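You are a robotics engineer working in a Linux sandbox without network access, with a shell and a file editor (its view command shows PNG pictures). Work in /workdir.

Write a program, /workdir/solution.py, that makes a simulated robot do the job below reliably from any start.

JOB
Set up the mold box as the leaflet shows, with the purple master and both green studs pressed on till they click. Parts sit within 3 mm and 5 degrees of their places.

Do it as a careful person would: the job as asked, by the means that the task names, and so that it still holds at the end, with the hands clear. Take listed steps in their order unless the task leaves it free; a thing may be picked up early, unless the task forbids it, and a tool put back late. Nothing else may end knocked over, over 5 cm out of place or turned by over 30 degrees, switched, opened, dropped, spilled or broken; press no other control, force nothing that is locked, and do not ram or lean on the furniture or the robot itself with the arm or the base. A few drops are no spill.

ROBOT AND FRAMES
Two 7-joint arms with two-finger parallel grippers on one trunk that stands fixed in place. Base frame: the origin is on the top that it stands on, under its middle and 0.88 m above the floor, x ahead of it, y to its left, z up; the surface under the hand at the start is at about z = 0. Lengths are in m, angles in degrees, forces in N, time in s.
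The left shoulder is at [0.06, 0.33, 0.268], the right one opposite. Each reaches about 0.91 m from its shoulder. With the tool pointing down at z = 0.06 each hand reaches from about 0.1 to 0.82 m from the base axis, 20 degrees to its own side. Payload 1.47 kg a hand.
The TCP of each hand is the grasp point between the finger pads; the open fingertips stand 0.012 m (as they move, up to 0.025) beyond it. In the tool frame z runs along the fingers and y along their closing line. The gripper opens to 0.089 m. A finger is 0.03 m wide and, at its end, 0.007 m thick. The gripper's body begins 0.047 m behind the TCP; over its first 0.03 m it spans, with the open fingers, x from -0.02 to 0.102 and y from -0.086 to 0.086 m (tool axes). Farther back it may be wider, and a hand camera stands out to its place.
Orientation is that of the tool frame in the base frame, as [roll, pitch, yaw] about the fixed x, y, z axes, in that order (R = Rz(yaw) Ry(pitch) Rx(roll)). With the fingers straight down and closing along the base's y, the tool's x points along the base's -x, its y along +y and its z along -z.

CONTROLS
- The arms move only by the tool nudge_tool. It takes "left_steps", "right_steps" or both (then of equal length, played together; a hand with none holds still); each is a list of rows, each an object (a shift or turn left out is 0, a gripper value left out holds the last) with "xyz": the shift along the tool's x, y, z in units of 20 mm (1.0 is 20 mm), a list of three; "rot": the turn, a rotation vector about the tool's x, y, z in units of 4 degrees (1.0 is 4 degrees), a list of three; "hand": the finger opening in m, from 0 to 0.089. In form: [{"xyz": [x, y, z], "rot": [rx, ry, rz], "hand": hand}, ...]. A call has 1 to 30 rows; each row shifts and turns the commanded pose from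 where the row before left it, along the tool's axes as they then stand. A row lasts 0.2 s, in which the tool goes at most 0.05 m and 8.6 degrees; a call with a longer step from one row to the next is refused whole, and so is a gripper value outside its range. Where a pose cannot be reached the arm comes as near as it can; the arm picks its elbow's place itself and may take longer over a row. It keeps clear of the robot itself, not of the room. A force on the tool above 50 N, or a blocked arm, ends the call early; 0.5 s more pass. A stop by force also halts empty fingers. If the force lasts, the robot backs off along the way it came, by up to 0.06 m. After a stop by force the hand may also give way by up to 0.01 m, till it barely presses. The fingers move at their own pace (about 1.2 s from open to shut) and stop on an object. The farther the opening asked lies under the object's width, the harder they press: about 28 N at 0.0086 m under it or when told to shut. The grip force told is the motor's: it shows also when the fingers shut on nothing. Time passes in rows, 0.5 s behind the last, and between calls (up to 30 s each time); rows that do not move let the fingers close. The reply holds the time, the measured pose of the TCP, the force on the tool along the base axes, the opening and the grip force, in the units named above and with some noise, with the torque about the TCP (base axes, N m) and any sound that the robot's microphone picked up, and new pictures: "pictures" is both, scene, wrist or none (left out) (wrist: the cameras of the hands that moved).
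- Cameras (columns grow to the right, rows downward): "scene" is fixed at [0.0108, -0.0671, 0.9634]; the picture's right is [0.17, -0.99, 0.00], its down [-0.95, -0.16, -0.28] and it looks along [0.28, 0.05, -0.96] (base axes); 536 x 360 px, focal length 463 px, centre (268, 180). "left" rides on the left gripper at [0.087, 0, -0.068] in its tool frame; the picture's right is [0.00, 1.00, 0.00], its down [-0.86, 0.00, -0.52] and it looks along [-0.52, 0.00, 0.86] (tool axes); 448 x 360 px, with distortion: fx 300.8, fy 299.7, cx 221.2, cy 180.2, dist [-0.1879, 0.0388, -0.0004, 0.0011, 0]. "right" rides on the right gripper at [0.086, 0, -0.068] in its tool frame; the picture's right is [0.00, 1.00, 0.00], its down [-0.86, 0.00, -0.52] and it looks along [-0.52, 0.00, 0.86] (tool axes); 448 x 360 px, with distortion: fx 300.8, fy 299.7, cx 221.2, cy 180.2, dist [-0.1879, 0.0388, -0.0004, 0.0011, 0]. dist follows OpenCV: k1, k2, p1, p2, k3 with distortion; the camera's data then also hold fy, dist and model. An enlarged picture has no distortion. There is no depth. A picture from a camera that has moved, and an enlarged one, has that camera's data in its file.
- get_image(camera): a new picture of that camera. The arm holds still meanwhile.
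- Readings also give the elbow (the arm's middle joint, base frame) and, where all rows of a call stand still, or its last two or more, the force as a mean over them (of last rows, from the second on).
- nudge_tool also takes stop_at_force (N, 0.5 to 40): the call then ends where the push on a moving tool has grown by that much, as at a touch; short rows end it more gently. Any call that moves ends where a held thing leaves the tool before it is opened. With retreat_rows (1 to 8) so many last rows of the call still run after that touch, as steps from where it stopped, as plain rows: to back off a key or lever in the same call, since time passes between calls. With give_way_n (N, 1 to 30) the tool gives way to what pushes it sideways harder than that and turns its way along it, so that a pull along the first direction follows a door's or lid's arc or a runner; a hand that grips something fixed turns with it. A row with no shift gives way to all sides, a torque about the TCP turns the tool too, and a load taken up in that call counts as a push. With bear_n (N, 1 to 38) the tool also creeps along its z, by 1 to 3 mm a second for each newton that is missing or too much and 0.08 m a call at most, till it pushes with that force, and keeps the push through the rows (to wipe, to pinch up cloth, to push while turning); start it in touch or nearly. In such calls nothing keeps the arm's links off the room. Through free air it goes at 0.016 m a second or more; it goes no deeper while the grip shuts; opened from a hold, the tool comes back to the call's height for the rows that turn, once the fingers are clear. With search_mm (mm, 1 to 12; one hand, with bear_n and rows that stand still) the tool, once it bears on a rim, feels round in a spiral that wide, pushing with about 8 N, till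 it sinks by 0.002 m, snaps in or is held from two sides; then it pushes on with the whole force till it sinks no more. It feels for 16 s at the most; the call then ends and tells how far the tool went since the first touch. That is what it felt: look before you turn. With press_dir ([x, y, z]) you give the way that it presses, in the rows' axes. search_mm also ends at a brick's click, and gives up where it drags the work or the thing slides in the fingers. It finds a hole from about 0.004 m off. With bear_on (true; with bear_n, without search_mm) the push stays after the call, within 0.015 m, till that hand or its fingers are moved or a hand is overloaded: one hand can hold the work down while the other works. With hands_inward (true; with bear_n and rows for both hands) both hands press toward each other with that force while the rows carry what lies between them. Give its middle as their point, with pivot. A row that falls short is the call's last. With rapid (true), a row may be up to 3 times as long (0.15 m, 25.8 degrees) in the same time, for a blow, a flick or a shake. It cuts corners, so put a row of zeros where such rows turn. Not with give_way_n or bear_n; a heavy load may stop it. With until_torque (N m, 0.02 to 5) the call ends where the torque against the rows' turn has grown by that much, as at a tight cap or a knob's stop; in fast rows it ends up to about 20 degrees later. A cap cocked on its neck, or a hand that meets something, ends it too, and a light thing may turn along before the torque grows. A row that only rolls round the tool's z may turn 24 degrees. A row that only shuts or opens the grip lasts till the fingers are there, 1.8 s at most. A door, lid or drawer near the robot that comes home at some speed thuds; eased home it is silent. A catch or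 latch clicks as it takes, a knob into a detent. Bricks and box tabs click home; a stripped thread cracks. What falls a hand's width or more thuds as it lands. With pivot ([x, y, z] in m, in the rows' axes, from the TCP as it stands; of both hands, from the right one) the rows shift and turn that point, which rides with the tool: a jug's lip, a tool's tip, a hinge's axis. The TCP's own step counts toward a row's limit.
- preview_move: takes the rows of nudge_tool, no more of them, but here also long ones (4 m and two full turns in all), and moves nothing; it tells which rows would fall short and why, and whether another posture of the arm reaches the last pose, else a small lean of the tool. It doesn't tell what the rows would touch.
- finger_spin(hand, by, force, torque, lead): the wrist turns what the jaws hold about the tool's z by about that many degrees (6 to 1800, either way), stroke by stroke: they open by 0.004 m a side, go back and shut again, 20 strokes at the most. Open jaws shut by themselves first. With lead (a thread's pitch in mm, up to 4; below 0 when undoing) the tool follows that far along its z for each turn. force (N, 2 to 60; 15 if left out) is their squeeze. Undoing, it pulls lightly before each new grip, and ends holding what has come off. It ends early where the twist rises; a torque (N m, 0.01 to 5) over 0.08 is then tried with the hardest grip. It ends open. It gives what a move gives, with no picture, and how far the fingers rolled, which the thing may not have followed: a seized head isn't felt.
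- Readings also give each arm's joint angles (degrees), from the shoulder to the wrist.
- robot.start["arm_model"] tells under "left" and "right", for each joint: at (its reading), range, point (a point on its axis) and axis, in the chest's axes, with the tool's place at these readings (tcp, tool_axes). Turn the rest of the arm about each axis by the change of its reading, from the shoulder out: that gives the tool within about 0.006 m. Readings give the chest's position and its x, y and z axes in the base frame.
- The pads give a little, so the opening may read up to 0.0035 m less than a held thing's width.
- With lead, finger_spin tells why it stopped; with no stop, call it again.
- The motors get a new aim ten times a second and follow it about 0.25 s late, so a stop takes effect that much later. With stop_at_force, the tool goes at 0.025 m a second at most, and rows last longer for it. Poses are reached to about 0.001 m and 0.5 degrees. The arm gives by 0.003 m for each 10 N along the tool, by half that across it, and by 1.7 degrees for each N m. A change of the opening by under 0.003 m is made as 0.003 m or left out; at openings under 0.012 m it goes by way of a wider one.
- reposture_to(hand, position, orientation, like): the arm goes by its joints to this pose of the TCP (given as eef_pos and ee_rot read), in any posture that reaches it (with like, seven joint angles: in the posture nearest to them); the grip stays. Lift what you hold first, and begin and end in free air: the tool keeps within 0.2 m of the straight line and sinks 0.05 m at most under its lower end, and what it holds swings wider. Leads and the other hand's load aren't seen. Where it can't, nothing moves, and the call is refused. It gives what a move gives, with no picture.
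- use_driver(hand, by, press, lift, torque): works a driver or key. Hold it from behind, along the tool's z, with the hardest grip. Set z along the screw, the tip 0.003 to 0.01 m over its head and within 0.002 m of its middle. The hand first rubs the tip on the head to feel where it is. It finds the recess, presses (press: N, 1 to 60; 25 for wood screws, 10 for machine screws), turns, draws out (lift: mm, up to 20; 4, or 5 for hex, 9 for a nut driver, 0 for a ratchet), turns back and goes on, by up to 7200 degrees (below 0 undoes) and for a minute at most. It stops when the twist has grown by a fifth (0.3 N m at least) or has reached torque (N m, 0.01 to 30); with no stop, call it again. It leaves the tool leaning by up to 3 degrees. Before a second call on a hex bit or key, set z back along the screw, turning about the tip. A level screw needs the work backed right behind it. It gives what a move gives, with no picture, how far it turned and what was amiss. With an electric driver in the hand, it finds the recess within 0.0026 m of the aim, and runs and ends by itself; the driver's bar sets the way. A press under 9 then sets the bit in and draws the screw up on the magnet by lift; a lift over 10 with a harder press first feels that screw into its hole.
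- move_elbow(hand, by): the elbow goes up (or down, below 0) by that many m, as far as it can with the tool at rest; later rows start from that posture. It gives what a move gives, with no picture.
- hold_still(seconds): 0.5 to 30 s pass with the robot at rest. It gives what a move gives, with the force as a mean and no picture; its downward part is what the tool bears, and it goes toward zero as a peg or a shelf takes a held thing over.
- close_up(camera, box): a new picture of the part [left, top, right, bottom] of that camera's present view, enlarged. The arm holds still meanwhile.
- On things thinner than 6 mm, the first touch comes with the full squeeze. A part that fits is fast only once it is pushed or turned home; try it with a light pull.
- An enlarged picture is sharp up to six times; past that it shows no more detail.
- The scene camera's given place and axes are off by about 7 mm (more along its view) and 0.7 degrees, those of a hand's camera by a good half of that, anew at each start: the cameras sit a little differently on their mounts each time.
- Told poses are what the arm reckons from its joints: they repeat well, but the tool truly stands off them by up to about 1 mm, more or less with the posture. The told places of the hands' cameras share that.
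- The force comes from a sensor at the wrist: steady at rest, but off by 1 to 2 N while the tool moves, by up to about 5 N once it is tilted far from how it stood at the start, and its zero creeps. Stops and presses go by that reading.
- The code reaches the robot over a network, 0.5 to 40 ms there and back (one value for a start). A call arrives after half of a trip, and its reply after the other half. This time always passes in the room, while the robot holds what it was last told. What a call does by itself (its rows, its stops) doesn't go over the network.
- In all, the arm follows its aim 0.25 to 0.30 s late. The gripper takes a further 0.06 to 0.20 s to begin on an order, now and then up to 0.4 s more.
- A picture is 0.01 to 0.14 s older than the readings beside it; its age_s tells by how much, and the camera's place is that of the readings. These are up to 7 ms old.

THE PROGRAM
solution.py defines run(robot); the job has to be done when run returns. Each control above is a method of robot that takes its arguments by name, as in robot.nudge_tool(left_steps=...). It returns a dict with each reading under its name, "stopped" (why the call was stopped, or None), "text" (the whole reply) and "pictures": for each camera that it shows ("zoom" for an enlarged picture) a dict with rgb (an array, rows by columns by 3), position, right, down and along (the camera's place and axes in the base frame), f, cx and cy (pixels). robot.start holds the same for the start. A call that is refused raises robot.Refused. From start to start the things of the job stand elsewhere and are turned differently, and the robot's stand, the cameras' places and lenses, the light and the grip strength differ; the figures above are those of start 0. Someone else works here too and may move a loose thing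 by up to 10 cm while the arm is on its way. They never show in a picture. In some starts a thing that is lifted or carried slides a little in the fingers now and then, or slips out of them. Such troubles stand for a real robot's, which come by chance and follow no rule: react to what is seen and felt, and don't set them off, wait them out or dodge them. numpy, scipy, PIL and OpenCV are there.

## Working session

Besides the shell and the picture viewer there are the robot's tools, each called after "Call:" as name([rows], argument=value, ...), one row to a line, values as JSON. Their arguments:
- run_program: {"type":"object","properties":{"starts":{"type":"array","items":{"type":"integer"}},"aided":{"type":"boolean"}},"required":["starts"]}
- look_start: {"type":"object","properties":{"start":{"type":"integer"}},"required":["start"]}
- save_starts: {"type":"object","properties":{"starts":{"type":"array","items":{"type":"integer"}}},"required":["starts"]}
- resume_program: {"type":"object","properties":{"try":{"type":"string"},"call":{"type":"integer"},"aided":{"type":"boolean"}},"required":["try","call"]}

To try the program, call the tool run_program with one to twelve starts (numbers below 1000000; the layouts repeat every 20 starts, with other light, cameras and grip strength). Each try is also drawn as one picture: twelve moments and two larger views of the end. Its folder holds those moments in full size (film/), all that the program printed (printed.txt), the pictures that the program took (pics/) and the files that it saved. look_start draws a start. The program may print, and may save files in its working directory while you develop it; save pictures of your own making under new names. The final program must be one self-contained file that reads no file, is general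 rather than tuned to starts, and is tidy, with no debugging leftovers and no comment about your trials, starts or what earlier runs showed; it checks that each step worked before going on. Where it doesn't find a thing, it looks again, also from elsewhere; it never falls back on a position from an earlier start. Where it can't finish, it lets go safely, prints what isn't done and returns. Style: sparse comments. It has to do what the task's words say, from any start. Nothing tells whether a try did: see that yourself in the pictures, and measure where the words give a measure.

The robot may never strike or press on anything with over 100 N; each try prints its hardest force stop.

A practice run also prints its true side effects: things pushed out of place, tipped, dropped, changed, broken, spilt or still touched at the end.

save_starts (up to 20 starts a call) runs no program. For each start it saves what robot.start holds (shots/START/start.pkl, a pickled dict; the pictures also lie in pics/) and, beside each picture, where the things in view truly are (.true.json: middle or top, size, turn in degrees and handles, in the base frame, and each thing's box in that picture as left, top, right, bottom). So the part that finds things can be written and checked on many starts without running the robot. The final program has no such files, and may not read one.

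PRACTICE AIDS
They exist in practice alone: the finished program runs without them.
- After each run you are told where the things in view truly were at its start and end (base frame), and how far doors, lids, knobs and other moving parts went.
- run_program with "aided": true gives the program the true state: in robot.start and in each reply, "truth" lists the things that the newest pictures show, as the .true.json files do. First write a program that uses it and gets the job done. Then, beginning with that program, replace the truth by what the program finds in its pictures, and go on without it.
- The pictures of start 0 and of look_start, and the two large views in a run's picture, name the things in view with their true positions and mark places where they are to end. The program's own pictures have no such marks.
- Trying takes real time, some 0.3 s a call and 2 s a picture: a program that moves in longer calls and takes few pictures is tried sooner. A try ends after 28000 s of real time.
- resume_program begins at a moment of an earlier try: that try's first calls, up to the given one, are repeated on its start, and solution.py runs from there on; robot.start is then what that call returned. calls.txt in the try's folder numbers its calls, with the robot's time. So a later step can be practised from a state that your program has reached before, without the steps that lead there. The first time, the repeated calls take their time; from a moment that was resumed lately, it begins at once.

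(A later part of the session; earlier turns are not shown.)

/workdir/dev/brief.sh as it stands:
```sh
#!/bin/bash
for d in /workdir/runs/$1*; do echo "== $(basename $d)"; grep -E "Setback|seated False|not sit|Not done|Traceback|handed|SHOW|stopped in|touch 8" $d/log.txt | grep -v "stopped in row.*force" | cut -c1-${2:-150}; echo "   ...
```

Call:
run_program(starts=[100,101,102,103,104,105,106,107,108,109])

```text
start 100: the program ran to its end; ended at 480 s after 335 calls; force stops 0; side effects: none; picture: runs/031_start100/film.png
truly, at the start (base frame, m): grooved base middle [0.288, 0.028, 0.022], turned -92.0 degrees; blue wall middle [0.261, 0.284, 0.036], turned -2.0 degrees; orange wall middle [0.281, -0.166, 0.036], turned -2.0 degrees; blue wall middle [0.259, 0.224, 0.036], turned -2.0 degrees; orange wall middle [0.279, -0.226, 0.036], turned -2.0 degrees; paperweight master middle [0.179, -0.002, 0.023], turned -149.0 degrees; locating stud middle [0.21, 0.152, 0.016], turned 177.0 degrees; locating stud middle [0.341, -0.079, 0.016], turned -3.0 degrees; ultraviolet lamp middle [0.418, -0.42, 0.048], turned -90.0 degrees; ultraviolet lamp start button middle [0.368, -0.485, 0.1], slid to -0.0 (shut 0.0, open 0.003); mold box leaflet middle [0.495, -0.06, 0.133], turned -90.0 degrees; paint shaker rubber cup middle [0.453, 0.23, 0.082], slid to -0.0 (shut 0.0, open 0.004); ultraviolet lamp tray middle [0.375, -0.42, 0.019], slid to 0.0 (shut 0.0, open 0.13); paint shaker plug middle [0.673, 0.15, 0.24], turned -90.0 degrees; paint shaker middle [0.453, 0.23, 0.035], turned -90.0 degrees; mold making board middle [0.273, 0.029, 0.01], turned -92.0 degrees
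truly, at the end (base frame, m): grooved base middle [0.288, 0.028, 0.022], turned -92.0 degrees; blue wall middle [0.329, 0.026, 0.048], turned -92.0 degrees; orange wall middle [0.287, -0.012, 0.048], turned -2.0 degrees; blue wall middle [0.249, 0.029, 0.048], turned -92.0 degrees; orange wall middle [0.29, 0.068, 0.048], turned -2.0 degrees; paperweight master middle [0.288, 0.028, 0.041], turned -134.0 degrees; locating stud middle [0.313, 0.002, 0.036], turned 41.0 degrees; locating stud middle [0.264, 0.054, 0.036], turned -132.0 degrees; ink bottle middle [0.568, -0.35, 0.578], turned -110.0 degrees; ink bottle middle [0.569, -0.304, 0.578], turned -58.0 degrees; ink bottle middle [0.565, -0.397, 0.578], turned -108.0 degrees; ink bottle middle [0.567, -0.252, 0.578], turned -100.0 degrees; ink bottle middle [0.567, -0.445, 0.578], turned -112.0 degrees; ink bottle middle [0.566, -0.493, 0.578], turned -91.0 degrees; resin stirrer head middle [0.396, 0.45, 0.299], slid to 0.0 (shut 0.0, open 0.11)
truly, parts that move: ultraviolet lamp start button slides from 0 (shut) to 3 (open) mm: -0 at the start, -0 to -0 on the way, -0 at the end; paint shaker rubber cup slides from 0 (shut) to 4 (open) mm: -0 at the start, -0 to -0 on the way, -0 at the end; ultraviolet lamp tray slides from 0 (shut) to 130 (open) mm: 0 at the start, 0 to 0 on the way, 0 at the end; resin stirrer paddle turns from 0 (shut) to 360 (open) degrees: 0 at the start, 0 to 0 on the way, 0 at the end; resin stirrer power switch turns from 0 (shut) to 40 (open) degrees: -0 at the start, -0 to -0 on the way, -0 at the end; resin bench first stack first drawer slides from 0 (shut) to 380 (open) mm: 0 at the start, 0 to 0 on the way, 0 at the end; resin stirrer head slides from 0 (shut) to 110 (open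) mm: 0 at the start, 0 to 0 on the way, 0 at the end
The mold box is set up.
END calls 335 views 65 cpu 16

start 101: the program ran to its end; ended at 536 s after 356 calls; force stops 0; side effects: none; picture: runs/031_start101/film.png
truly, at the start (base frame, m): grooved base middle [0.275, 0.113, 0.022], turned -92.0 degrees; blue wall middle [0.247, 0.369, 0.036], turned -2.0 degrees; orange wall middle [0.268, -0.082, 0.036], turned -2.0 degrees; blue wall middle [0.246, 0.309, 0.036], turned -2.0 degrees; orange wall middle [0.267, -0.142, 0.036], turned -2.0 degrees; paperweight master middle [0.192, -0.037, 0.023], turned -143.0 degrees; locating stud middle [0.176, 0.275, 0.016], turned 134.0 degrees; locating stud middle [0.244, -0.014, 0.016], turned 36.0 degrees; paint shaker rubber cup middle [0.453, 0.33, 0.082], slid to -0.0 (shut 0.0, open 0.004); paint shaker plug middle [0.673, 0.25, 0.24], turned -90.0 degrees; mold box leaflet middle [0.491, 0.039, 0.133], turned -91.0 degrees; paint shaker middle [0.453, 0.33, 0.035], turned -90.0 degrees; resin stirrer head middle [0.397, 0.55, 0.299], slid to 0.0 (shut 0.0, open 0.11); resin stirrer paddle middle [0.348, 0.55, 0.184], turned to 0.0 degrees (shut 0.0, open 360.0); paint shaker cord middle [0.627, 0.267, 0.062]; mold making board middle [0.26, 0.114, 0.01], turned -92.0 degrees
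truly, at the end (base frame, m): grooved base middle [0.274, 0.112, 0.022], turned -92.0 degrees; blue wall middle [0.313, 0.11, 0.048], turned -92.0 degrees; orange wall middle [0.273, 0.072, 0.048], turned -2.0 degrees; blue wall middle [0.233, 0.113, 0.048], turned 88.0 degrees; orange wall middle [0.274, 0.151, 0.048], turned -2.0 degrees; paperweight master middle [0.274, 0.112, 0.041], turned -128.0 degrees; locating stud middle [0.298, 0.085, 0.036], turned -101.0 degrees; locating stud middle [0.249, 0.138, 0.036], turned -109.0 degrees; ink bottle middle [0.567, -0.345, 0.578], turned -112.0 degrees; ink bottle middle [0.565, -0.297, 0.578], turned -108.0 degrees; ink bottle middle [0.566, -0.393, 0.578], turned -91.0 degrees; ink bottle middle [0.568, -0.25, 0.578], turned -110.0 degrees; ink bottle middle [0.569, -0.204, 0.578], turned -58.0 degrees; ink bottle middle [0.567, -0.152, 0.578], turned -100.0 degrees
truly, parts that move: paint shaker rubber cup slides from 0 (shut) to 4 (open) mm: -0 at the start, -0 to -0 on the way, -0 at the end; resin stirrer head slides from 0 (shut) to 110 (open) mm: 0 at the start, 0 to 0 on the way, 0 at the end; resin stirrer paddle turns from 0 (shut) to 360 (open) degrees: 0 at the start, 0 to 0 on the way, 0 at the end; ultraviolet lamp start button slides from 0 (shut) to 3 (open) mm: -0 at the start, -0 to -0 on the way, -0 at the end; ultraviolet lamp tray slides from 0 (shut) to 130 (open) mm: 0 at the start, 0 to 0 on the way, 0 at the end; resin stirrer power switch turns from 0 (shut) to 40 (open) degrees: -0 at the start, -0 to -0 on the way, -0 at the end; resin bench first stack first drawer slides from 0 (shut) to 380 (open) mm: 0 at the start, 0 to 0 on the way, 0 at the end
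The mold box is set up.
END calls 356 views 60 cpu 17

start 102: the program ran to its end; ended at 472 s after 335 calls; force stops 0; side effects: none; picture: runs/031_start102/film.png
truly, at the start (base frame, m): grooved base middle [0.198, -0.1, 0.022], turned -94.0 degrees; blue wall middle [0.265, 0.248, 0.036], turned 0.0 degrees; orange wall middle [0.299, -0.202, 0.036], turned 0.0 degrees; blue wall middle [0.265, 0.188, 0.036], turned 0.0 degrees; orange wall middle [0.299, -0.262, 0.036], turned 0.0 degrees; paperweight master middle [0.209, 0.135, 0.023], turned 123.0 degrees; locating stud middle [0.214, 0.051, 0.016], turned 64.0 degrees; locating stud middle [0.304, -0.134, 0.016], turned 66.0 degrees; ultraviolet lamp start button middle [0.368, -0.485, 0.1], slid to -0.0 (shut 0.0, open 0.003); mold box leaflet middle [0.508, -0.079, 0.133], turned -90.0 degrees; ultraviolet lamp plug middle [0.672, -0.52, 0.24], turned -90.0 degrees; ultraviolet lamp middle [0.418, -0.42, 0.048], turned -90.0 degrees; mold making board middle [0.285, -0.007, 0.01], turned -90.0 degrees; ultraviolet lamp tray middle [0.375, -0.42, 0.019], slid to 0.0 (shut 0.0, open 0.13); paint shaker rubber cup middle [0.453, 0.23, 0.082], slid to -0.0 (shut 0.0, open 0.004); coaster mold middle [0.382, -0.66, 0.01], turned -180.0 degrees
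truly, at the end (base frame, m): grooved base middle [0.237, -0.101, 0.022], turned -95.0 degrees; blue wall middle [0.277, -0.105, 0.048], turned -95.0 degrees; orange wall middle [0.234, -0.141, 0.048], turned -5.0 degrees; blue wall middle [0.198, -0.097, 0.048], turned -95.0 degrees; orange wall middle [0.241, -0.061, 0.048], turned -5.0 degrees; paperweight master middle [0.237, -0.101, 0.041], turned 92.0 degrees; locating stud middle [0.26, -0.129, 0.036], turned 57.0 degrees; locating stud middle [0.214, -0.073, 0.036], turned 58.0 degrees; ink bottle middle [0.568, -0.35, 0.578], turned -110.0 degrees; ink bottle middle [0.569, -0.304, 0.578], turned -58.0 degrees; ink bottle middle [0.565, -0.397, 0.578], turned -108.0 degrees; ink bottle middle [0.567, -0.252, 0.578], turned -100.0 degrees; ink bottle middle [0.567, -0.445, 0.578], turned -112.0 degrees; ink bottle middle [0.566, -0.493, 0.578], turned -91.0 degrees; resin stirrer head middle [0.396, 0.45, 0.299], slid to 0.0 (shut 0.0, open 0.11)
truly, parts that move: ultraviolet lamp start button slides from 0 (shut) to 3 (open) mm: -0 at the start, -0 to -0 on the way, -0 at the end; ultraviolet lamp tray slides from 0 (shut) to 130 (open) mm: 0 at the start, 0 to 0 on the way, 0 at the end; paint shaker rubber cup slides from 0 (shut) to 4 (open) mm: -0 at the start, -0 to -0 on the way, -0 at the end; resin stirrer head slides from 0 (shut) to 110 (open) mm: 0 at the start, 0 to 0 on the way, 0 at the end; resin stirrer paddle turns from 0 (shut) to 360 (open) degrees: 0 at the start, 0 to 0 on the way, 0 at the end; resin stirrer power switch turns from 0 (shut) to 40 (open) degrees: -0 at the start, -0 to -0 on the way, -0 at the end
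The mold box is set up.
END calls 335 views 62 cpu 15

start 103: the program ran to its end; ended at 547 s after 375 calls; force stops 0; side effects: none; picture: runs/031_start103/film.png
truly, at the start (base frame, m): grooved base middle [0.207, 0.052, 0.022], turned 113.0 degrees; blue wall middle [0.228, 0.3, 0.036], turned 2.0 degrees; orange wall middle [0.277, -0.149, 0.036], turned 2.0 degrees; blue wall middle [0.23, 0.24, 0.036], turned 2.0 degrees; orange wall middle [0.279, -0.209, 0.036], turned 2.0 degrees; paperweight master middle [0.308, 0.195, 0.023], turned -66.0 degrees; locating stud middle [0.257, 0.333, 0.016], turned 88.0 degrees; locating stud middle [0.227, 0.324, 0.016], turned -91.0 degrees; mold box leaflet middle [0.489, -0.014, 0.133], turned -88.0 degrees; ultraviolet lamp middle [0.418, -0.37, 0.048], turned -90.0 degrees; paint shaker rubber cup middle [0.453, 0.28, 0.082], slid to -0.0 (shut 0.0, open 0.004); ultraviolet lamp tray middle [0.375, -0.37, 0.019], slid to 0.0 (shut 0.0, open 0.13); paint shaker plug middle [0.673, 0.2, 0.24], turned -90.0 degrees; resin stirrer head middle [0.396, 0.5, 0.299], slid to 0.0 (shut 0.0, open 0.11); paint shaker middle [0.453, 0.28, 0.035], turned -90.0 degrees; resin stirrer paddle middle [0.348, 0.5, 0.184], turned to 0.0 degrees (shut 0.0, open 360.0)
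truly, at the end (base frame, m): grooved base middle [0.207, 0.052, 0.022], turned 113.0 degrees; blue wall middle [0.244, 0.068, 0.048], turned -67.0 degrees; orange wall middle [0.223, 0.015, 0.048], turned 23.0 degrees; blue wall middle [0.17, 0.037, 0.048], turned -67.0 degrees; orange wall middle [0.192, 0.089, 0.048], turned 23.0 degrees; paperweight master middle [0.207, 0.052, 0.041], turned -142.0 degrees; locating stud middle [0.241, 0.039, 0.036], turned 39.0 degrees; locating stud middle [0.174, 0.066, 0.036], turned 63.0 degrees; ink bottle middle [0.565, -0.347, 0.578], turned -108.0 degrees; ink bottle middle [0.568, -0.3, 0.578], turned -110.0 degrees; ink bottle middle [0.567, -0.395, 0.578], turned -112.0 degrees; ink bottle middle [0.569, -0.254, 0.578], turned -58.0 degrees; ink bottle middle [0.566, -0.443, 0.578], turned -91.0 degrees; ink bottle middle [0.567, -0.202, 0.578], turned -100.0 degrees; resin stirrer head middle [0.396, 0.5, 0.299], slid to 0.0 (shut 0.0, open 0.11)
truly, parts that move: paint shaker rubber cup slides from 0 (shut) to 4 (open) mm: -0 at the start, -0 to -0 on the way, -0 at the end; ultraviolet lamp tray slides from 0 (shut) to 130 (open) mm: 0 at the start, 0 to 0 on the way, 0 at the end; resin stirrer head slides from 0 (shut) to 110 (open) mm: 0 at the start, 0 to 0 on the way, 0 at the end; resin stirrer paddle turns from 0 (shut) to 360 (open) degrees: 0 at the start, 0 to 0 on the way, 0 at the end; resin stirrer power switch turns from 0 (shut) to 40 (open) degrees: -0 at the start, -0 to -0 on the way, -0 at the end; resin bench first stack first drawer slides from 0 (shut) to 380 (open) mm: 0 at the start, 0 to 0 on the way, 0 at the end; ultraviolet lamp start button slides from 0 (shut) to 3 (open) mm: -0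 at the start, -0 to -0 on the way, -0 at the end; resin bench first stack second drawer slides from 0 (shut) to 380 (open) mm: 0 at the start, 0 to 0 on the way, 0 at the end
The mold box is set up.
END calls 375 views 63 cpu 18

start 104: the program ran to its end; ended at 673 s after 450 calls; force stops 0; side effects: none; picture: runs/031_start104/film.png
truly, at the start (base frame, m): grooved base middle [0.145, -0.1, 0.022], turned -9.0 degrees; blue wall middle [0.215, 0.245, 0.036], turned 0.0 degrees; orange wall middle [0.249, -0.205, 0.036], turned 0.0 degrees; blue wall middle [0.215, 0.185, 0.036], turned 0.0 degrees; orange wall middle [0.249, -0.265, 0.036], turned 0.0 degrees; paperweight master middle [0.126, 0.047, 0.02], turned 34.0 degrees; locating stud middle [0.26, -0.173, 0.016], turned 124.0 degrees; locating stud middle [0.329, -0.148, 0.016], turned 125.0 degrees; ultraviolet lamp start button middle [0.318, -0.485, 0.1], slid to -0.0 (shut 0.0, open 0.003); ultraviolet lamp middle [0.368, -0.42, 0.048], turned -90.0 degrees; mold box leaflet middle [0.486, -0.079, 0.133], turned -90.0 degrees; ultraviolet lamp plug middle [0.622, -0.52, 0.24], turned -90.0 degrees; ultraviolet lamp tray middle [0.325, -0.42, 0.019], slid to 0.0 (shut 0.0, open 0.13); paint shaker plug middle [0.623, 0.15, 0.24], turned -90.0 degrees; coaster mold middle [0.332, -0.66, 0.01], turned -180.0 degrees; felt wiping block middle [0.473, -0.62, 0.017], turned -90.0 degrees
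truly, at the end (base frame, m): grooved base middle [0.185, -0.101, 0.022], turned -13.0 degrees; blue wall middle [0.193, -0.063, 0.048], turned -13.0 degrees; orange wall middle [0.223, -0.111, 0.048], turned 77.0 degrees; blue wall middle [0.175, -0.141, 0.048], turned 167.0 degrees; orange wall middle [0.145, -0.093, 0.048], turned -103.0 degrees; paperweight master middle [0.185, -0.101, 0.041], turned 13.0 degrees; locating stud middle [0.154, -0.121, 0.036], turned 161.0 degrees; locating stud middle [0.215, -0.082, 0.036], turned 63.0 degrees; ink bottle middle [0.518, -0.35, 0.578], turned -110.0 degrees; ink bottle middle [0.519, -0.304, 0.578], turned -58.0 degrees; ink bottle middle [0.515, -0.397, 0.578], turned -108.0 degrees; ink bottle middle [0.517, -0.252, 0.578], turned -100.0 degrees; ink bottle middle [0.517, -0.445, 0.578], turned -112.0 degrees; ink bottle middle [0.516, -0.493, 0.578], turned -91.0 degrees; resin stirrer head middle [0.346, 0.45, 0.299], slid to 0.0 (shut 0.0, open 0.11)
truly, parts that move: ultraviolet lamp start button slides from 0 (shut) to 3 (open) mm: -0 at the start, -0 to -0 on the way, -0 at the end; ultraviolet lamp tray slides from 0 (shut) to 130 (open) mm: 0 at the start, 0 to 0 on the way, 0 at the end; paint shaker rubber cup slides from 0 (shut) to 4 (open) mm: -0 at the start, -0 to -0 on the way, -0 at the end; resin stirrer power switch turns from 0 (shut) to 40 (open) degrees: -0 at the start, -0 to -0 on the way, -0 at the end; resin stirrer paddle turns from 0 (shut) to 360 (open) degrees: 0 at the start, 0 to 0 on the way, 0 at the end; resin stirrer head slides from 0 (shut) to 110 (open) mm: 0 at the start, 0 to 0 on the way, 0 at the end
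The mold box is set up.
END calls 450 views 78 cpu 27

start 105: the program ran to its end; ended at 525 s after 347 calls; force stops 1, the hardest at 52 N; side effects: none; picture: runs/031_start105/film.png
truly, at the start (base frame, m): grooved base middle [0.291, 0.111, 0.022], turned -90.0 degrees; blue wall middle [0.255, 0.366, 0.036], turned 0.0 degrees; orange wall middle [0.291, -0.084, 0.036], turned 0.0 degrees; blue wall middle [0.255, 0.306, 0.036], turned 0.0 degrees; orange wall middle [0.291, -0.144, 0.036], turned 0.0 degrees; paperweight master middle [0.217, -0.022, 0.023], turned 140.0 degrees; locating stud middle [0.334, -0.047, 0.016], turned 105.0 degrees; locating stud middle [0.268, 0.276, 0.016], turned -41.0 degrees; ultraviolet lamp middle [0.418, -0.32, 0.048], turned -90.0 degrees; ultraviolet lamp start button middle [0.368, -0.385, 0.1], slid to -0.0 (shut 0.0, open 0.003); ultraviolet lamp tray middle [0.375, -0.32, 0.019], slid to 0.0 (shut 0.0, open 0.13); mold box leaflet middle [0.512, 0.037, 0.133], turned -89.0 degrees; paint shaker rubber cup middle [0.453, 0.33, 0.082], slid to -0.0 (shut 0.0, open 0.004); mold making board middle [0.276, 0.111, 0.01], turned -90.0 degrees; paint shaker middle [0.453, 0.33, 0.035], turned -90.0 degrees; ultraviolet lamp cord middle [0.625, -0.397, 0.061]
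truly, at the end (base frame, m): grooved base middle [0.286, 0.109, 0.022], turned -91.0 degrees; blue wall middle [0.326, 0.108, 0.048], turned 89.0 degrees; orange wall middle [0.286, 0.069, 0.048], turned -1.0 degrees; blue wall middle [0.246, 0.11, 0.048], turned 89.0 degrees; orange wall middle [0.287, 0.149, 0.048], turned -1.0 degrees; paperweight master middle [0.286, 0.109, 0.041], turned 168.0 degrees; locating stud middle [0.261, 0.135, 0.036], turned -68.0 degrees; locating stud middle [0.311, 0.083, 0.036], turned 68.0 degrees; ink bottle middle [0.567, -0.345, 0.578], turned -112.0 degrees; ink bottle middle [0.565, -0.297, 0.578], turned -108.0 degrees; ink bottle middle [0.566, -0.393, 0.578], turned -91.0 degrees; ink bottle middle [0.568, -0.25, 0.578], turned -110.0 degrees; ink bottle middle [0.569, -0.204, 0.578], turned -58.0 degrees; ink bottle middle [0.567, -0.152, 0.578], turned -100.0 degrees
truly, parts that move: ultraviolet lamp start button slides from 0 (shut) to 3 (open) mm: -0 at the start, -0 to -0 on the way, -0 at the end; ultraviolet lamp tray slides from 0 (shut) to 130 (open) mm: 0 at the start, 0 to 0 on the way, 0 at the end; paint shaker rubber cup slides from 0 (shut) to 4 (open) mm: -0 at the start, -0 to -0 on the way, -0 at the end; resin stirrer paddle turns from 0 (shut) to 360 (open) degrees: 0 at the start, 0 to 0 on the way, 0 at the end; resin stirrer power switch turns from 0 (shut) to 40 (open) degrees: -0 at the start, -0 to -0 on the way, -0 at the end; resin bench first stack first drawer slides from 0 (shut) to 380 (open) mm: 0 at the start, 0 to 0 on the way, 0 at the end
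The mold box is set up.
END calls 347 views 60 cpu 17

start 106: the program ran to its end; ended at 396 s after 256 calls; force stops 0; side effects: none; picture: runs/031_start106/film.png
truly, at the start (base frame, m): grooved base middle [0.28, 0.032, 0.022], turned 2.0 degrees; blue wall middle [0.253, 0.257, 0.036], turned -1.0 degrees; orange wall middle [0.283, -0.193, 0.036], turned -1.0 degrees; blue wall middle [0.253, 0.197, 0.036], turned -1.0 degrees; orange wall middle [0.282, -0.253, 0.036], turned -1.0 degrees; paperweight master middle [0.323, -0.118, 0.023], turned 147.0 degrees; locating stud middle [0.358, 0.178, 0.016], turned 147.0 degrees; locating stud middle [0.291, 0.17, 0.016], turned -81.0 degrees; mold box leaflet middle [0.509, -0.081, 0.133], turned -91.0 degrees; paint shaker plug middle [0.673, 0.15, 0.24], turned -90.0 degrees; paint shaker rubber cup middle [0.453, 0.23, 0.082], slid to -0.0 (shut 0.0, open 0.004); ultraviolet lamp middle [0.418, -0.42, 0.048], turned -90.0 degrees; paint shaker middle [0.453, 0.23, 0.035], turned -90.0 degrees; ultraviolet lamp start button middle [0.368, -0.485, 0.1], slid to -0.0 (shut 0.0, open 0.003); mold making board middle [0.271, 0.002, 0.01], turned -91.0 degrees; ultraviolet lamp tray middle [0.375, -0.42, 0.019], slid to 0.0 (shut 0.0, open 0.13)
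truly, at the end (base frame, m): grooved base middle [0.28, 0.032, 0.022], turned 2.0 degrees; blue wall middle [0.253, 0.257, 0.036], turned -1.0 degrees; orange wall middle [0.283, -0.193, 0.036], turned -1.0 degrees; blue wall middle [0.253, 0.197, 0.036], turned -1.0 degrees; orange wall middle [0.282, -0.253, 0.036], turned -1.0 degrees; paperweight master middle [0.28, 0.032, 0.041], turned 176.0 degrees; locating stud middle [0.406, 0.078, 0.007], turned -33.0 degrees; locating stud middle [0.305, 0.058, 0.036], turned -72.0 degrees; ink bottle middle [0.568, -0.35, 0.578], turned -110.0 degrees; ink bottle middle [0.569, -0.304, 0.578], turned -58.0 degrees; ink bottle middle [0.565, -0.397, 0.578], turned -108.0 degrees; ink bottle middle [0.567, -0.252, 0.578], turned -100.0 degrees; ink bottle middle [0.567, -0.445, 0.578], turned -112.0 degrees; ink bottle middle [0.566, -0.493, 0.578], turned -91.0 degrees
truly, parts that move: paint shaker rubber cup slides from 0 (shut) to 4 (open) mm: -0 at the start, -0 to -0 on the way, -0 at the end; ultraviolet lamp start button slides from 0 (shut) to 3 (open) mm: -0 at the start, -0 to -0 on the way, -0 at the end; ultraviolet lamp tray slides from 0 (shut) to 130 (open) mm: 0 at the start, 0 to 0 on the way, 0 at the end; resin stirrer power switch turns from 0 (shut) to 40 (open) degrees: -0 at the start, -0 to -0 on the way, -0 at the end; resin stirrer paddle turns from 0 (shut) to 360 (open) degrees: 0 at the start, 0 to 0 on the way, 0 at the end
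Not done, as too many setbacks. Not in place: stud, blue wall, blue wall, orange wall, orange wall.
END calls 256 views 67 cpu 30

start 107: the program ran to its end; ended at 316 s after 225 calls; force stops 0; side effects: none; picture: runs/031_start107/film.png
truly, at the start (base frame, m): grooved base middle [0.3, -0.01, 0.022], turned -90.0 degrees; blue wall middle [0.265, 0.245, 0.036], turned 0.0 degrees; orange wall middle [0.299, -0.205, 0.036], turned 0.0 degrees; blue wall middle [0.265, 0.185, 0.036], turned 0.0 degrees; orange wall middle [0.299, -0.265, 0.036], turned 0.0 degrees; paperweight master middle [0.224, -0.155, 0.023], turned -79.0 degrees; locating stud middle [0.163, 0.195, 0.007], turned -111.0 degrees; locating stud middle [0.334, -0.103, 0.016], turned -49.0 degrees; paint shaker plug middle [0.673, 0.15, 0.24], turned -90.0 degrees; paint shaker rubber cup middle [0.453, 0.23, 0.082], slid to -0.0 (shut 0.0, open 0.004); mold box leaflet middle [0.517, -0.072, 0.133], turned -88.0 degrees; paint shaker middle [0.453, 0.23, 0.035], turned -90.0 degrees; mold making board middle [0.285, -0.01, 0.01], turned -90.0 degrees; ultraviolet lamp middle [0.418, -0.42, 0.048], turned -90.0 degrees; ultraviolet lamp start button middle [0.368, -0.485, 0.1], slid to -0.0 (shut 0.0, open 0.003); paint shaker cord middle [0.627, 0.167, 0.062]
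truly, at the end (base frame, m): grooved base middle [0.301, -0.014, 0.022], turned -89.0 degrees; blue wall middle [0.265, 0.245, 0.036], turned 0.0 degrees; orange wall middle [0.299, -0.205, 0.036], turned 0.0 degrees; blue wall middle [0.265, 0.185, 0.036], turned 0.0 degrees; orange wall middle [0.299, -0.265, 0.036], turned 0.0 degrees; paperweight master middle [0.301, -0.014, 0.041], turned -33.0 degrees; locating stud middle [0.3, -0.009, 0.064], turned -148.0 degrees; locating stud middle [0.276, 0.011, 0.036], turned 129.0 degrees; ink bottle middle [0.568, -0.35, 0.578], turned -110.0 degrees; ink bottle middle [0.569, -0.303, 0.578], turned -58.0 degrees; ink bottle middle [0.565, -0.397, 0.578], turned -108.0 degrees; ink bottle middle [0.567, -0.252, 0.578], turned -100.0 degrees; ink bottle middle [0.567, -0.445, 0.578], turned -112.0 degrees; ink bottle middle [0.567, -0.493, 0.578], turned -91.0 degrees
truly, parts that move: paint shaker rubber cup slides from 0 (shut) to 4 (open) mm: -0 at the start, -0 to -0 on the way, -0 at the end; ultraviolet lamp start button slides from 0 (shut) to 3 (open) mm: -0 at the start, -0 to -0 on the way, -0 at the end; resin stirrer power switch turns from 0 (shut) to 40 (open) degrees: -0 at the start, -0 to -0 on the way, -0 at the end; ultraviolet lamp tray slides from 0 (shut) to 130 (open) mm: 0 at the start, 0 to 0 on the way, 0 at the end; resin bench first stack first drawer slides from 0 (shut) to 380 (open) mm: 0 at the start, 0 to 0 on the way, 0 at the end; resin stirrer paddle turns from 0 (shut) to 360 (open) degrees: 0 at the start, 0 to 0 on the way, 0 at the end
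Not done, as too many setbacks. Not in place: stud, blue wall, blue wall, orange wall, orange wall.
END calls 225 views 59 cpu 16

start 108: the program ran to its end; ended at 528 s after 362 calls; force stops 0; side effects: none; picture: runs/031_start108/film.png
truly, at the start (base frame, m): grooved base middle [0.296, 0.041, 0.022], turned -90.0 degrees; blue wall middle [0.26, 0.296, 0.036], turned 0.0 degrees; orange wall middle [0.297, -0.154, 0.036], turned 0.0 degrees; blue wall middle [0.26, 0.236, 0.036], turned 0.0 degrees; orange wall middle [0.297, -0.214, 0.036], turned 0.0 degrees; paperweight master middle [0.172, 0.171, 0.02], turned 29.0 degrees; locating stud middle [0.154, 0.099, 0.007], turned -122.0 degrees; locating stud middle [0.352, -0.06, 0.016], turned -61.0 degrees; mold box leaflet middle [0.507, -0.023, 0.133], turned -90.0 degrees; ultraviolet lamp start button middle [0.368, -0.435, 0.1], slid to -0.0 (shut 0.0, open 0.003); paint shaker rubber cup middle [0.453, 0.28, 0.082], slid to -0.0 (shut 0.0, open 0.004); ultraviolet lamp middle [0.418, -0.37, 0.048], turned -90.0 degrees; mold making board middle [0.281, 0.041, 0.01], turned -90.0 degrees; paint shaker middle [0.453, 0.28, 0.035], turned -90.0 degrees; ultraviolet lamp tray middle [0.375, -0.37, 0.019], slid to 0.0 (shut 0.0, open 0.13); paint shaker cord middle [0.627, 0.217, 0.062]
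truly, at the end (base frame, m): grooved base middle [0.297, 0.041, 0.022], turned -90.0 degrees; blue wall middle [0.337, 0.042, 0.048], turned -90.0 degrees; orange wall middle [0.297, 0.001, 0.048], turned 1.0 degrees; blue wall middle [0.257, 0.041, 0.048], turned -90.0 degrees; orange wall middle [0.297, 0.082, 0.048], turned 0.0 degrees; paperweight master middle [0.297, 0.041, 0.041], turned 5.0 degrees; locating stud middle [0.322, 0.016, 0.036], turned 33.0 degrees; locating stud middle [0.271, 0.067, 0.036], turned -67.0 degrees; ink bottle middle [0.565, -0.347, 0.578], turned -108.0 degrees; ink bottle middle [0.568, -0.3, 0.578], turned -110.0 degrees; ink bottle middle [0.567, -0.395, 0.578], turned -112.0 degrees; ink bottle middle [0.569, -0.254, 0.578], turned -58.0 degrees; ink bottle middle [0.566, -0.443, 0.578], turned -91.0 degrees; ink bottle middle [0.567, -0.202, 0.578], turned -100.0 degrees
truly, parts that move: ultraviolet lamp start button slides from 0 (shut) to 3 (open) mm: -0 at the start, -0 to -0 on the way, -0 at the end; paint shaker rubber cup slides from 0 (shut) to 4 (open) mm: -0 at the start, -0 to -0 on the way, -0 at the end; ultraviolet lamp tray slides from 0 (shut) to 130 (open) mm: 0 at the start, 0 to 0 on the way, 0 at the end; resin stirrer paddle turns from 0 (shut) to 360 (open) degrees: 0 at the start, 0 to 0 on the way, 0 at the end; resin stirrer power switch turns from 0 (shut) to 40 (open) degrees: -0 at the start, -0 to -0 on the way, -0 at the end; resin bench first stack first drawer slides from 0 (shut) to 380 (open) mm: 0 at the start, 0 to 0 on the way, 0 at the end; resin bench first stack second drawer slides from 0 (shut) to 380 (open) mm: 0 at the start, 0 to 0 on the way, 0 at the end
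The mold box is set up.
END calls 362 views 66 cpu 20

start 109: the program ran to its end; ended at 465 s after 329 calls; force stops 0; side effects: none; picture: runs/031_start109/film.png
truly, at the start (base frame, m): grooved base middle [0.207, 0.021, 0.022], turned 22.0 degrees; blue wall middle [0.255, 0.266, 0.036], turned -1.0 degrees; orange wall middle [0.285, -0.185, 0.036], turned -1.0 degrees; blue wall middle [0.254, 0.206, 0.036], turned -1.0 degrees; orange wall middle [0.284, -0.245, 0.036], turned -1.0 degrees; paperweight master middle [0.178, -0.225, 0.023], turned -106.0 degrees; locating stud middle [0.176, 0.235, 0.016], turned -52.0 degrees; locating stud middle [0.331, 0.031, 0.016], turned 110.0 degrees; paint shaker rubber cup middle [0.453, 0.23, 0.082], slid to -0.0 (shut 0.0, open 0.004); paint shaker plug middle [0.673, 0.15, 0.24], turned -90.0 degrees; paint shaker middle [0.453, 0.23, 0.035], turned -90.0 degrees; mold box leaflet middle [0.517, -0.06, 0.133], turned -92.0 degrees; mold making board middle [0.273, 0.011, 0.01], turned -91.0 degrees; resin stirrer head middle [0.396, 0.45, 0.299], slid to 0.0 (shut 0.0, open 0.11); paint shaker cord middle [0.627, 0.167, 0.062]; resin stirrer paddle middle [0.348, 0.45, 0.184], turned to 0.0 degrees (shut 0.0, open 360.0)
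truly, at the end (base frame, m): grooved base middle [0.219, 0.022, 0.022], turned 21.0 degrees; blue wall middle [0.233, -0.016, 0.048], turned 21.0 degrees; orange wall middle [0.182, 0.007, 0.048], turned -69.0 degrees; blue wall middle [0.204, 0.059, 0.048], turned 21.0 degrees; orange wall middle [0.256, 0.036, 0.048], turned -69.0 degrees; paperweight master middle [0.219, 0.022, 0.041], turned -76.0 degrees; locating stud middle [0.204, -0.011, 0.036], turned -44.0 degrees; locating stud middle [0.233, 0.055, 0.036], turned -57.0 degrees; ink bottle middle [0.568, -0.35, 0.578], turned -110.0 degrees; ink bottle middle [0.569, -0.303, 0.578], turned -58.0 degrees; ink bottle middle [0.565, -0.397, 0.578], turned -108.0 degrees; ink bottle middle [0.567, -0.252, 0.578], turned -100.0 degrees; ink bottle middle [0.567, -0.445, 0.578], turned -112.0 degrees; ink bottle middle [0.567, -0.493, 0.578], turned -91.0 degrees; resin stirrer head middle [0.396, 0.45, 0.299], slid to 0.0 (shut 0.0, open 0.11)
truly, parts that move: paint shaker rubber cup slides from 0 (shut) to 4 (open) mm: -0 at the start, -0 to -0 on the way, -0 at the end; resin stirrer head slides from 0 (shut) to 110 (open) mm: 0 at the start, 0 to 0 on the way, 0 at the end; resin stirrer paddle turns from 0 (shut) to 360 (open) degrees: 0 at the start, 0 to 0 on the way, 0 at the end; resin stirrer power switch turns from 0 (shut) to 40 (open) degrees: -0 at the start, -0 to -0 on the way, -0 at the end; ultraviolet lamp tray slides from 0 (shut) to 130 (open) mm: 0 at the start, 0 to 0 on the way, 0 at the end; resin bench first stack first drawer slides from 0 (shut) to 380 (open) mm: 0 at the start, 0 to 0 on the way, 0 at the end; ultraviolet lamp start button slides from 0 (shut) to 3 (open)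 mm: -0 at the start, -0 to -0 on the way, -0 at the end; resin bench first stack second drawer slides from 0 (shut) to 380 (open) mm: 0 at the start, 0 to 0 on the way, 0 at the end
The mold box is set up.
END calls 329 views 62 cpu 15
```

```bash
cd /workdir/dev; ./brief.sh 031; cut -c1-230 ../runs/031_start106/log.txt | head -150
```

```text
== 031_start100
      #144 nudge_tool ['the left tool went since the first touch: [-0.0005, 0.0009, -0.0062]', 'heard: snap', 'stopped in row 3 (left hand): it sank a
Setback: the fingers missed the stud
Setback: the stud is not where it was
   refused 0 picks 10 wall-touches 4
== 031_start101
      #74 nudge_tool ['the left tool went since the first touch: [-0.0033, -0.0002, 0.0004]', 'stopped in row 3 (left hand): it sank and bears again, 
      #125 nudge_tool ['the left tool went since the first touch: [-0.0026, 0.0003, -0.0061]', 'stopped in row 3 (left hand): it sank and bears again,
      #203 nudge_tool ['the left tool went since the first touch: [-0.0005, -0.0011, 0.0003]', 'stopped in row 3 (left hand): it sank and bears again,
   refused 1 picks 10 wall-touches 4
== 031_start102
      #158 nudge_tool ['the right tool went since the first touch: [0.0021, -0.001, -0.0042]', 'stopped in row 3 (right hand): it sank and bears again
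   refused 0 picks 10 wall-touches 4
== 031_start103
      #153 nudge_tool ['the left tool went since the first touch: [-0.0005, 0.0012, -0.0059]', 'heard: snap', 'stopped in row 3 (left hand): it sank a
   refused 1 picks 11 wall-touches 4
== 031_start104
      #81 nudge_tool ['stopped in row 8 (right hand): the held thing left the tool; the commanded pose is now the measured one']
Setback: the stud slipped out of the fingers
      #194 nudge_tool ['the right tool went since the first touch: [-0.0008, -0.0009, -0.006]', 'heard: snap', 'stopped in row 3 (right hand): it sank
      #279 nudge_tool ['stopped in row 8 (left hand): the held thing left the tool; the commanded pose is now the measured one']
Setback: the blue wall slipped out of the fingers
  handed over #315 right 0.0059
   refused 1 picks 12 wall-touches 4
== 031_start105
      #131 nudge_tool ['the left tool went since the first touch: [-0.0003, 0.0011, -0.0059]', 'heard: snap', 'stopped in row 3 (left hand): it sank a
      #200 nudge_tool ['the left tool went since the first touch: [-0.0054, -0.0012, -0.0042]', 'stopped in row 3 (left hand): it sank and bears again
   refused 1 picks 10 wall-touches 4
== 031_start106
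      #79 nudge_tool ['the right tool went since the first touch: [-0.0001, -0.0006, -0.0053]', 'stopped in row 3 (right hand): it sank and bears agai
Setback: the stud slipped out of the fingers
Setback: out of reach
Setback: out of reach
Setback: out of reach
Setback: out of reach
Setback: out of reach
Setback: out of reach
Setback: out of reach
Not done, as too many setbacks. Not in place: stud, blue wall, blue wall, orange wall, orange wall.
   refused 0 picks 4 wall-touches 0
== 031_start107
      #76 nudge_tool ['the left tool went since the first touch: [-0.0002, 0.0009, -0.0051]', 'stopped in row 3 (left hand): it sank and bears again, 
      #130 nudge_tool ['the right tool went since the first touch: [0.0001, -0.0047, -0.0046]', 'stopped in row 3 (right hand): it sank and bears agai
Setback: the stud is not where it was
Setback: the stud is not where it was
Setback: the stud is not where it was
Setback: the stud is not where it was
Setback: the stud is not where it was
Setback: the stud is not where it was
Setback: the stud is not where it was
Setback: the stud is not where it was
Not done, as too many setbacks. Not in place: stud, blue wall, blue wall, orange wall, orange wall.
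   refused 0 picks 5 wall-touches 0
== 031_start108
      #169 nudge_tool ['the left tool went since the first touch: [-0.0007, 0.0011, -0.0061]', 'heard: snap', 'stopped in row 3 (left hand): it sank a
   refused 0 picks 12 wall-touches 4
== 031_start109
      #88 nudge_tool ['the left tool went since the first touch: [0.0005, 0.0011, -0.0056]', 'stopped in row 3 (left hand): it sank and bears again, o
      #140 nudge_tool ['the left tool went since the first touch: [-0.0002, 0.0008, -0.0054]', 'heard: snap', 'stopped in row 3 (left hand): it sank a
      #209 nudge_tool ['the right tool went since the first touch: [-0.0003, -0.0012, -0.0064]', 'heard: snap', 'stopped in row 3 (right hand): it san
   refused 0 picks 10 wall-touches 4
STEP #0 find_board ['master'] t=0 cpu=0
STEP #14 calibrate ['master'] t=27 cpu=1
calibrated left [1.5 2.7 5.2] [-0.59  0.05  0.4 ] 0.08 [4, 4, 4, 4, 4, 4] no truth
STEP #31 calibrate ['master'] t=56 cpu=2
calibrated right [ 0.6  1.  -1.8] [ 0.5  -0.25  0.24] 0.37 [4, 4, 4, 4, 4, 4] no truth
STEP #47 find_parts ['master'] t=79 cpu=2
survey board [0.2728 0.002 ] -0.5 base [0.2802 0.0323 0.027 ] [('master', 'ruth'), ('orange', 'ruth'), ('orange', 'ruth'), ('stud', 'ruth'), ('stud', 'ruth'), ('blue', 'ruth'), ('blue', 'ruth')]
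STEP #55 advance ['master'] t=89 cpu=3
    shade 1.02
    shade 0.99
  inspect 0.41 right master [ 0.3234 -0.1186  0.023 ] tilt 0 az 130 | no truth
  refine 0.18 n48 master [ 0.3238 -0.1184  0.023 ] tilt 0 az 130 | no truth
  picked #71 right head 90 w 0.0372 in_hand [-0.0001  0.      0.0224] q [ 21. -18.  18. 151.   8.  46. -57.]
  base True [0.2801 0.0325 0.0268] 91.5 0.05 [3] no truth
  HELD master not in view 0.0372
      #77 touch 5 at [ 0.1  0.2 10.7]
      #78 touch 9 at [ 0.1  0.2 10.8]
      #79 nudge_tool ['the right tool went since the first touch: [-0.0001, -0.0006, -0.0053]', 'stopped in row 3 (right hand): it sank and bears again, or is held from two sides; the commanded pose is now the measured one']
  let go #79 [0.2802 0.0322 0.0647] part [0.2803 0.0321 0.0423] head 120 q [ 31.   9.  28. 138.  -7.  34. -56.]
      #83 touch 4 at [-0.4  0.8  6. ]
      #84 nudge_tool ['heard: snap']
      #84 touch 20 at [ 0.1  1.  28.7]
STEP #85 advance ['stud'] t=131 cpu=4
  inspect 0.36 right stud [0.2927 0.1698 0.016 ] tilt 90 az -82 | no truth
  refine 0.10 n48 stud [0.2926 0.1703 0.016 ] tilt 90 az -82 | no truth
  picked #98 right head -81 w 0.0136 in_hand [-0.0055  0.      0.02  ] q [ 59.  22.   7. 107.  -3.  51. 148.]
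      #104 touch 2.5 at [ 0.3  0.8 30.6]
  let go #104 [0.2828 0.02   0.0789] part [0.2799 0.0362 0.0663] head 100 q [  73.   14.  -41.  153.  108.   71. -161.]
    shade 1.14
    shade 1.15
  inspect 0.28 right stud [0.2803 0.0305 0.064 ] tilt 0 az -25 | no truth
  refine 0.04 n48 stud [0.2802 0.0298 0.064 ] tilt 0 az -25 | no truth
  picked #120 right head 45 w 0.0136 in_hand [-0.0029  0.      0.0183] q [ 70.   1. -12. 136.   0.  44.  13.]
  base True [0.2803 0.032  0.0272] 91.6 0.01 [2] no truth
  HELD stud not in view 0.0136
      #126 touch 5 at [0.3 0.4 5. ]
  let go #126 [0.3068 0.0602 0.0555] part [0.3048 0.0581 0.0372] head 46 q [ 68.  15. -10. 130.   4.  35.   8.]
      #130 touch 4 at [-0.1  0.8  5.5]
      #131 nudge_tool ['heard: snap']
      #131 touch 20 at [ 0.   0.5 28.8]
STEP #132 advance ['stud'] t=202 cpu=6
  inspect 0.05 left stud [0.3588 0.1801 0.016 ] tilt 90 az 147 | no truth
  refine 0.05 n48 stud [0.3586 0.1801 0.016 ] tilt 90 az 147 | no truth
  picked #149 left head -168 w 0.02 in_hand [-0.0001 -0.      0.0203] q [  22.  -17.    5.  153.    2.   43. -142.]
      #150 reposture_to ['stopped (left hand): the held thing left the tool; the commanded pose is now the measured one']
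Setback: the stud slipped out of the fingers
  inspect 0.08 left stud [0.407  0.0783 0.007 ] tilt 90 az 57 | no truth
Setback: out of reach
  inspect 0.17 left stud [0.4071 0.0785 0.007 ] tilt 90 az 57 | no truth
Setback: out of reach
  inspect 0.21 left stud [0.4071 0.0784 0.007 ] tilt 90 az 57 | no truth
Setback: out of reach
  inspect 0.11 left stud [0.4071 0.0784 0.007 ] tilt 90 az 57 | no truth
Setback: out of reach
  inspect 0.16 left stud [0.4069 0.0783 0.007 ] tilt 90 az 57 | no truth
Setback: out of reach
  inspect 0.10 left stud [0.4072 0.0788 0.007 ] tilt 90 az 57 | no truth
Setback: out of reach
  inspect 0.17 left stud [0.407  0.0783 0.007 ] tilt 90 az 57 | no truth
Setback: out of reach
Not done, as too many setbacks. Not in place: stud, blue wall, blue wall, orange wall, orange wall.
END calls 256 views 67 cpu 30
```

```bash
cd /workdir/dev; cut -c1-230 ../runs/031_start107/log.txt | head -150
```

```text
STEP #0 find_board ['master'] t=0 cpu=0
STEP #14 calibrate ['master'] t=28 cpu=1
calibrated left [ 0.  -0.9 -2.4] [ 0.26 -0.18  0.41] 0.11 [4, 4, 4, 4, 4, 4] no truth
STEP #31 calibrate ['master'] t=56 cpu=2
calibrated right [-0.5  2.4 -6. ] [ 0.29  0.17 -0.  ] 0.34 [4, 4, 4, 4, 4, 4] no truth
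STEP #47 find_parts ['master'] t=80 cpu=2
survey board [ 0.285 -0.01 ] 0.0 base [ 0.3001 -0.0104  0.027 ] [('master', 'ruth'), ('stud', 'ruth'), ('orange', 'ruth'), ('orange', 'ruth'), ('stud', 'ruth'), ('blue', 'ruth'), ('blue', 'ruth')]
STEP #54 advance ['master'] t=89 cpu=3
    shade 1.01
    shade 1.01
  inspect 0.47 left master [ 0.2238 -0.1556  0.023 ] tilt 0 az 3 | no truth
  refine 0.10 n48 master [ 0.2237 -0.1554  0.023 ] tilt 0 az 3 | no truth
  picked #68 left head 135 w 0.0372 in_hand [-0.0006 -0.      0.0227] q [  38.   17.   36.  115.  -12.   52. -145.]
  base True [ 0.2989 -0.0108  0.0268] 179.9 0.02 [3] no truth
  HELD master not in view 0.0372
      #74 touch 5 at [ 0.9  0.4 11. ]
      #75 touch 9 at [ 0.9  0.2 11. ]
      #76 nudge_tool ['the left tool went since the first touch: [-0.0002, 0.0009, -0.0051]', 'stopped in row 3 (left hand): it sank and bears again, or is held from two sides; the commanded pose is now the measured one']
  let go #76 [ 0.2993 -0.0094  0.0652] part [ 0.2999 -0.0095  0.0425] head -180 q [  27.    7.   28.  140.   -6.   34. -121.]
      #80 touch 4 at [ 0.2 -0.1  5. ]
      #81 touch 20 at [ 0.1 -0.6 30.1]
      #82 nudge_tool ['heard: snap']
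      #82 touch 38 at [ 0.4 -1.3 28.9]
STEP #83 advance ['stud'] t=132 cpu=4
  inspect 0.27 right stud [ 0.3351 -0.1029  0.016 ] tilt 90 az -51 | no truth
  refine 0.03 n48 stud [ 0.3356 -0.1026  0.016 ] tilt 90 az -50 | no truth
  picked #100 right head -50 w 0.0136 in_hand [-0.0078 -0.      0.0205] q [ 24. -12.  14. 149.   4.  43.  85.]
      #106 touch 2.5 at [ 0.7 -0.5 30.8]
  let go #106 [ 0.2883 -0.0018  0.079 ] part [ 0.3019 -0.0133  0.0662] head -40 q [ 59.  41.  29. 113. -63. 106. 164.]
    shade 0.92
    shade 0.95
  inspect 0.03 right stud [ 0.2999 -0.0111  0.064 ] tilt 0 az 148 | no truth
  refine 0.04 n48 stud [ 0.2998 -0.0111  0.064 ] tilt 0 az 148 | no truth
  picked #122 right head -45 w 0.0139 in_hand [0.0032 0.     0.0186] q [ 43.  -4.  10. 141.   1.  43.  98.]
  base True [ 0.3003 -0.0099  0.0269] -179.6 0.03 [4] no truth
  HELD stud not in view 0.0139
      #128 touch 5 at [-0.1  0.3  9.8]
      #129 touch 9 at [-0.   0.4  9.9]
      #130 nudge_tool ['the right tool went since the first touch: [0.0001, -0.0047, -0.0046]', 'stopped in row 3 (right hand): it sank and bears again, or is held from two sides; the commanded pose is now the measured one']
  let go #130 [0.2731 0.0129 0.0558] part [0.2754 0.0109 0.0372] head -45 q [ 45.   6.  13. 143.  -2.  31. 105.]
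      #134 touch 4 at [0.1 1.5 5.2]
      #135 nudge_tool ['heard: snap']
      #135 touch 20 at [ 0.4  1.6 28.7]
STEP #136 advance ['stud'] t=210 cpu=6
  inspect 0.13 right stud [0.1633 0.195  0.007 ] tilt 90 az -21 | no truth
  refine 0.04 n48 stud [0.1633 0.1948 0.007 ] tilt 90 az -21 | no truth
  picked #149 right head -21 w 0.0136 in_hand [ 0.0103 -0.      0.0211] q [ 61.  21.  21. 110.  -9.  51. 107.]
      #154 touch 2.5 at [ 0.2 -0.  29.8]
  let go #154 [0.2555 0.12   0.0369] part [0.2452 0.1201 0.0158] head 180 q [  51.   22.   15.  124.  -10.   35. -106.]
  inspect 0.06 right stud [0.2461 0.1198 0.016 ] tilt 90 az 180 | no truth
  refine 0.08 n48 stud [0.2461 0.1194 0.016 ] tilt 90 az 180 | no truth
  picked #169 right head 180 w 0.0139 in_hand [-0.0051  0.      0.0209] q [  48.   11.   21.  123.   -6.   47. -107.]
      #175 touch 2.5 at [ 0.4  0.1 30.5]
  let go #175 [0.2886 0.0004 0.0762] part [ 0.3031 -0.0117  0.0659] head -40 q [ 60.  41.  29. 113. -63. 105. 164.]
    shade 0.92
    shade 1.07
  inspect 0.34 right stud [ 0.3009 -0.0096  0.064 ] tilt 0 az -76 | no truth
  refine 1.26 n39 stud [ 0.3004 -0.0095  0.064 ] tilt 0 az -76 | no truth
Setback: the stud is not where it was
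Setback: the stud is not where it was
Setback: the stud is not where it was
Setback: the stud is not where it was
Setback: the stud is not where it was
Setback: the stud is not where it was
Setback: the stud is not where it was
Setback: the stud is not where it was
Not done, as too many setbacks. Not in place: stud, blue wall, blue wall, orange wall, orange wall.
END calls 225 views 59 cpu 16
```

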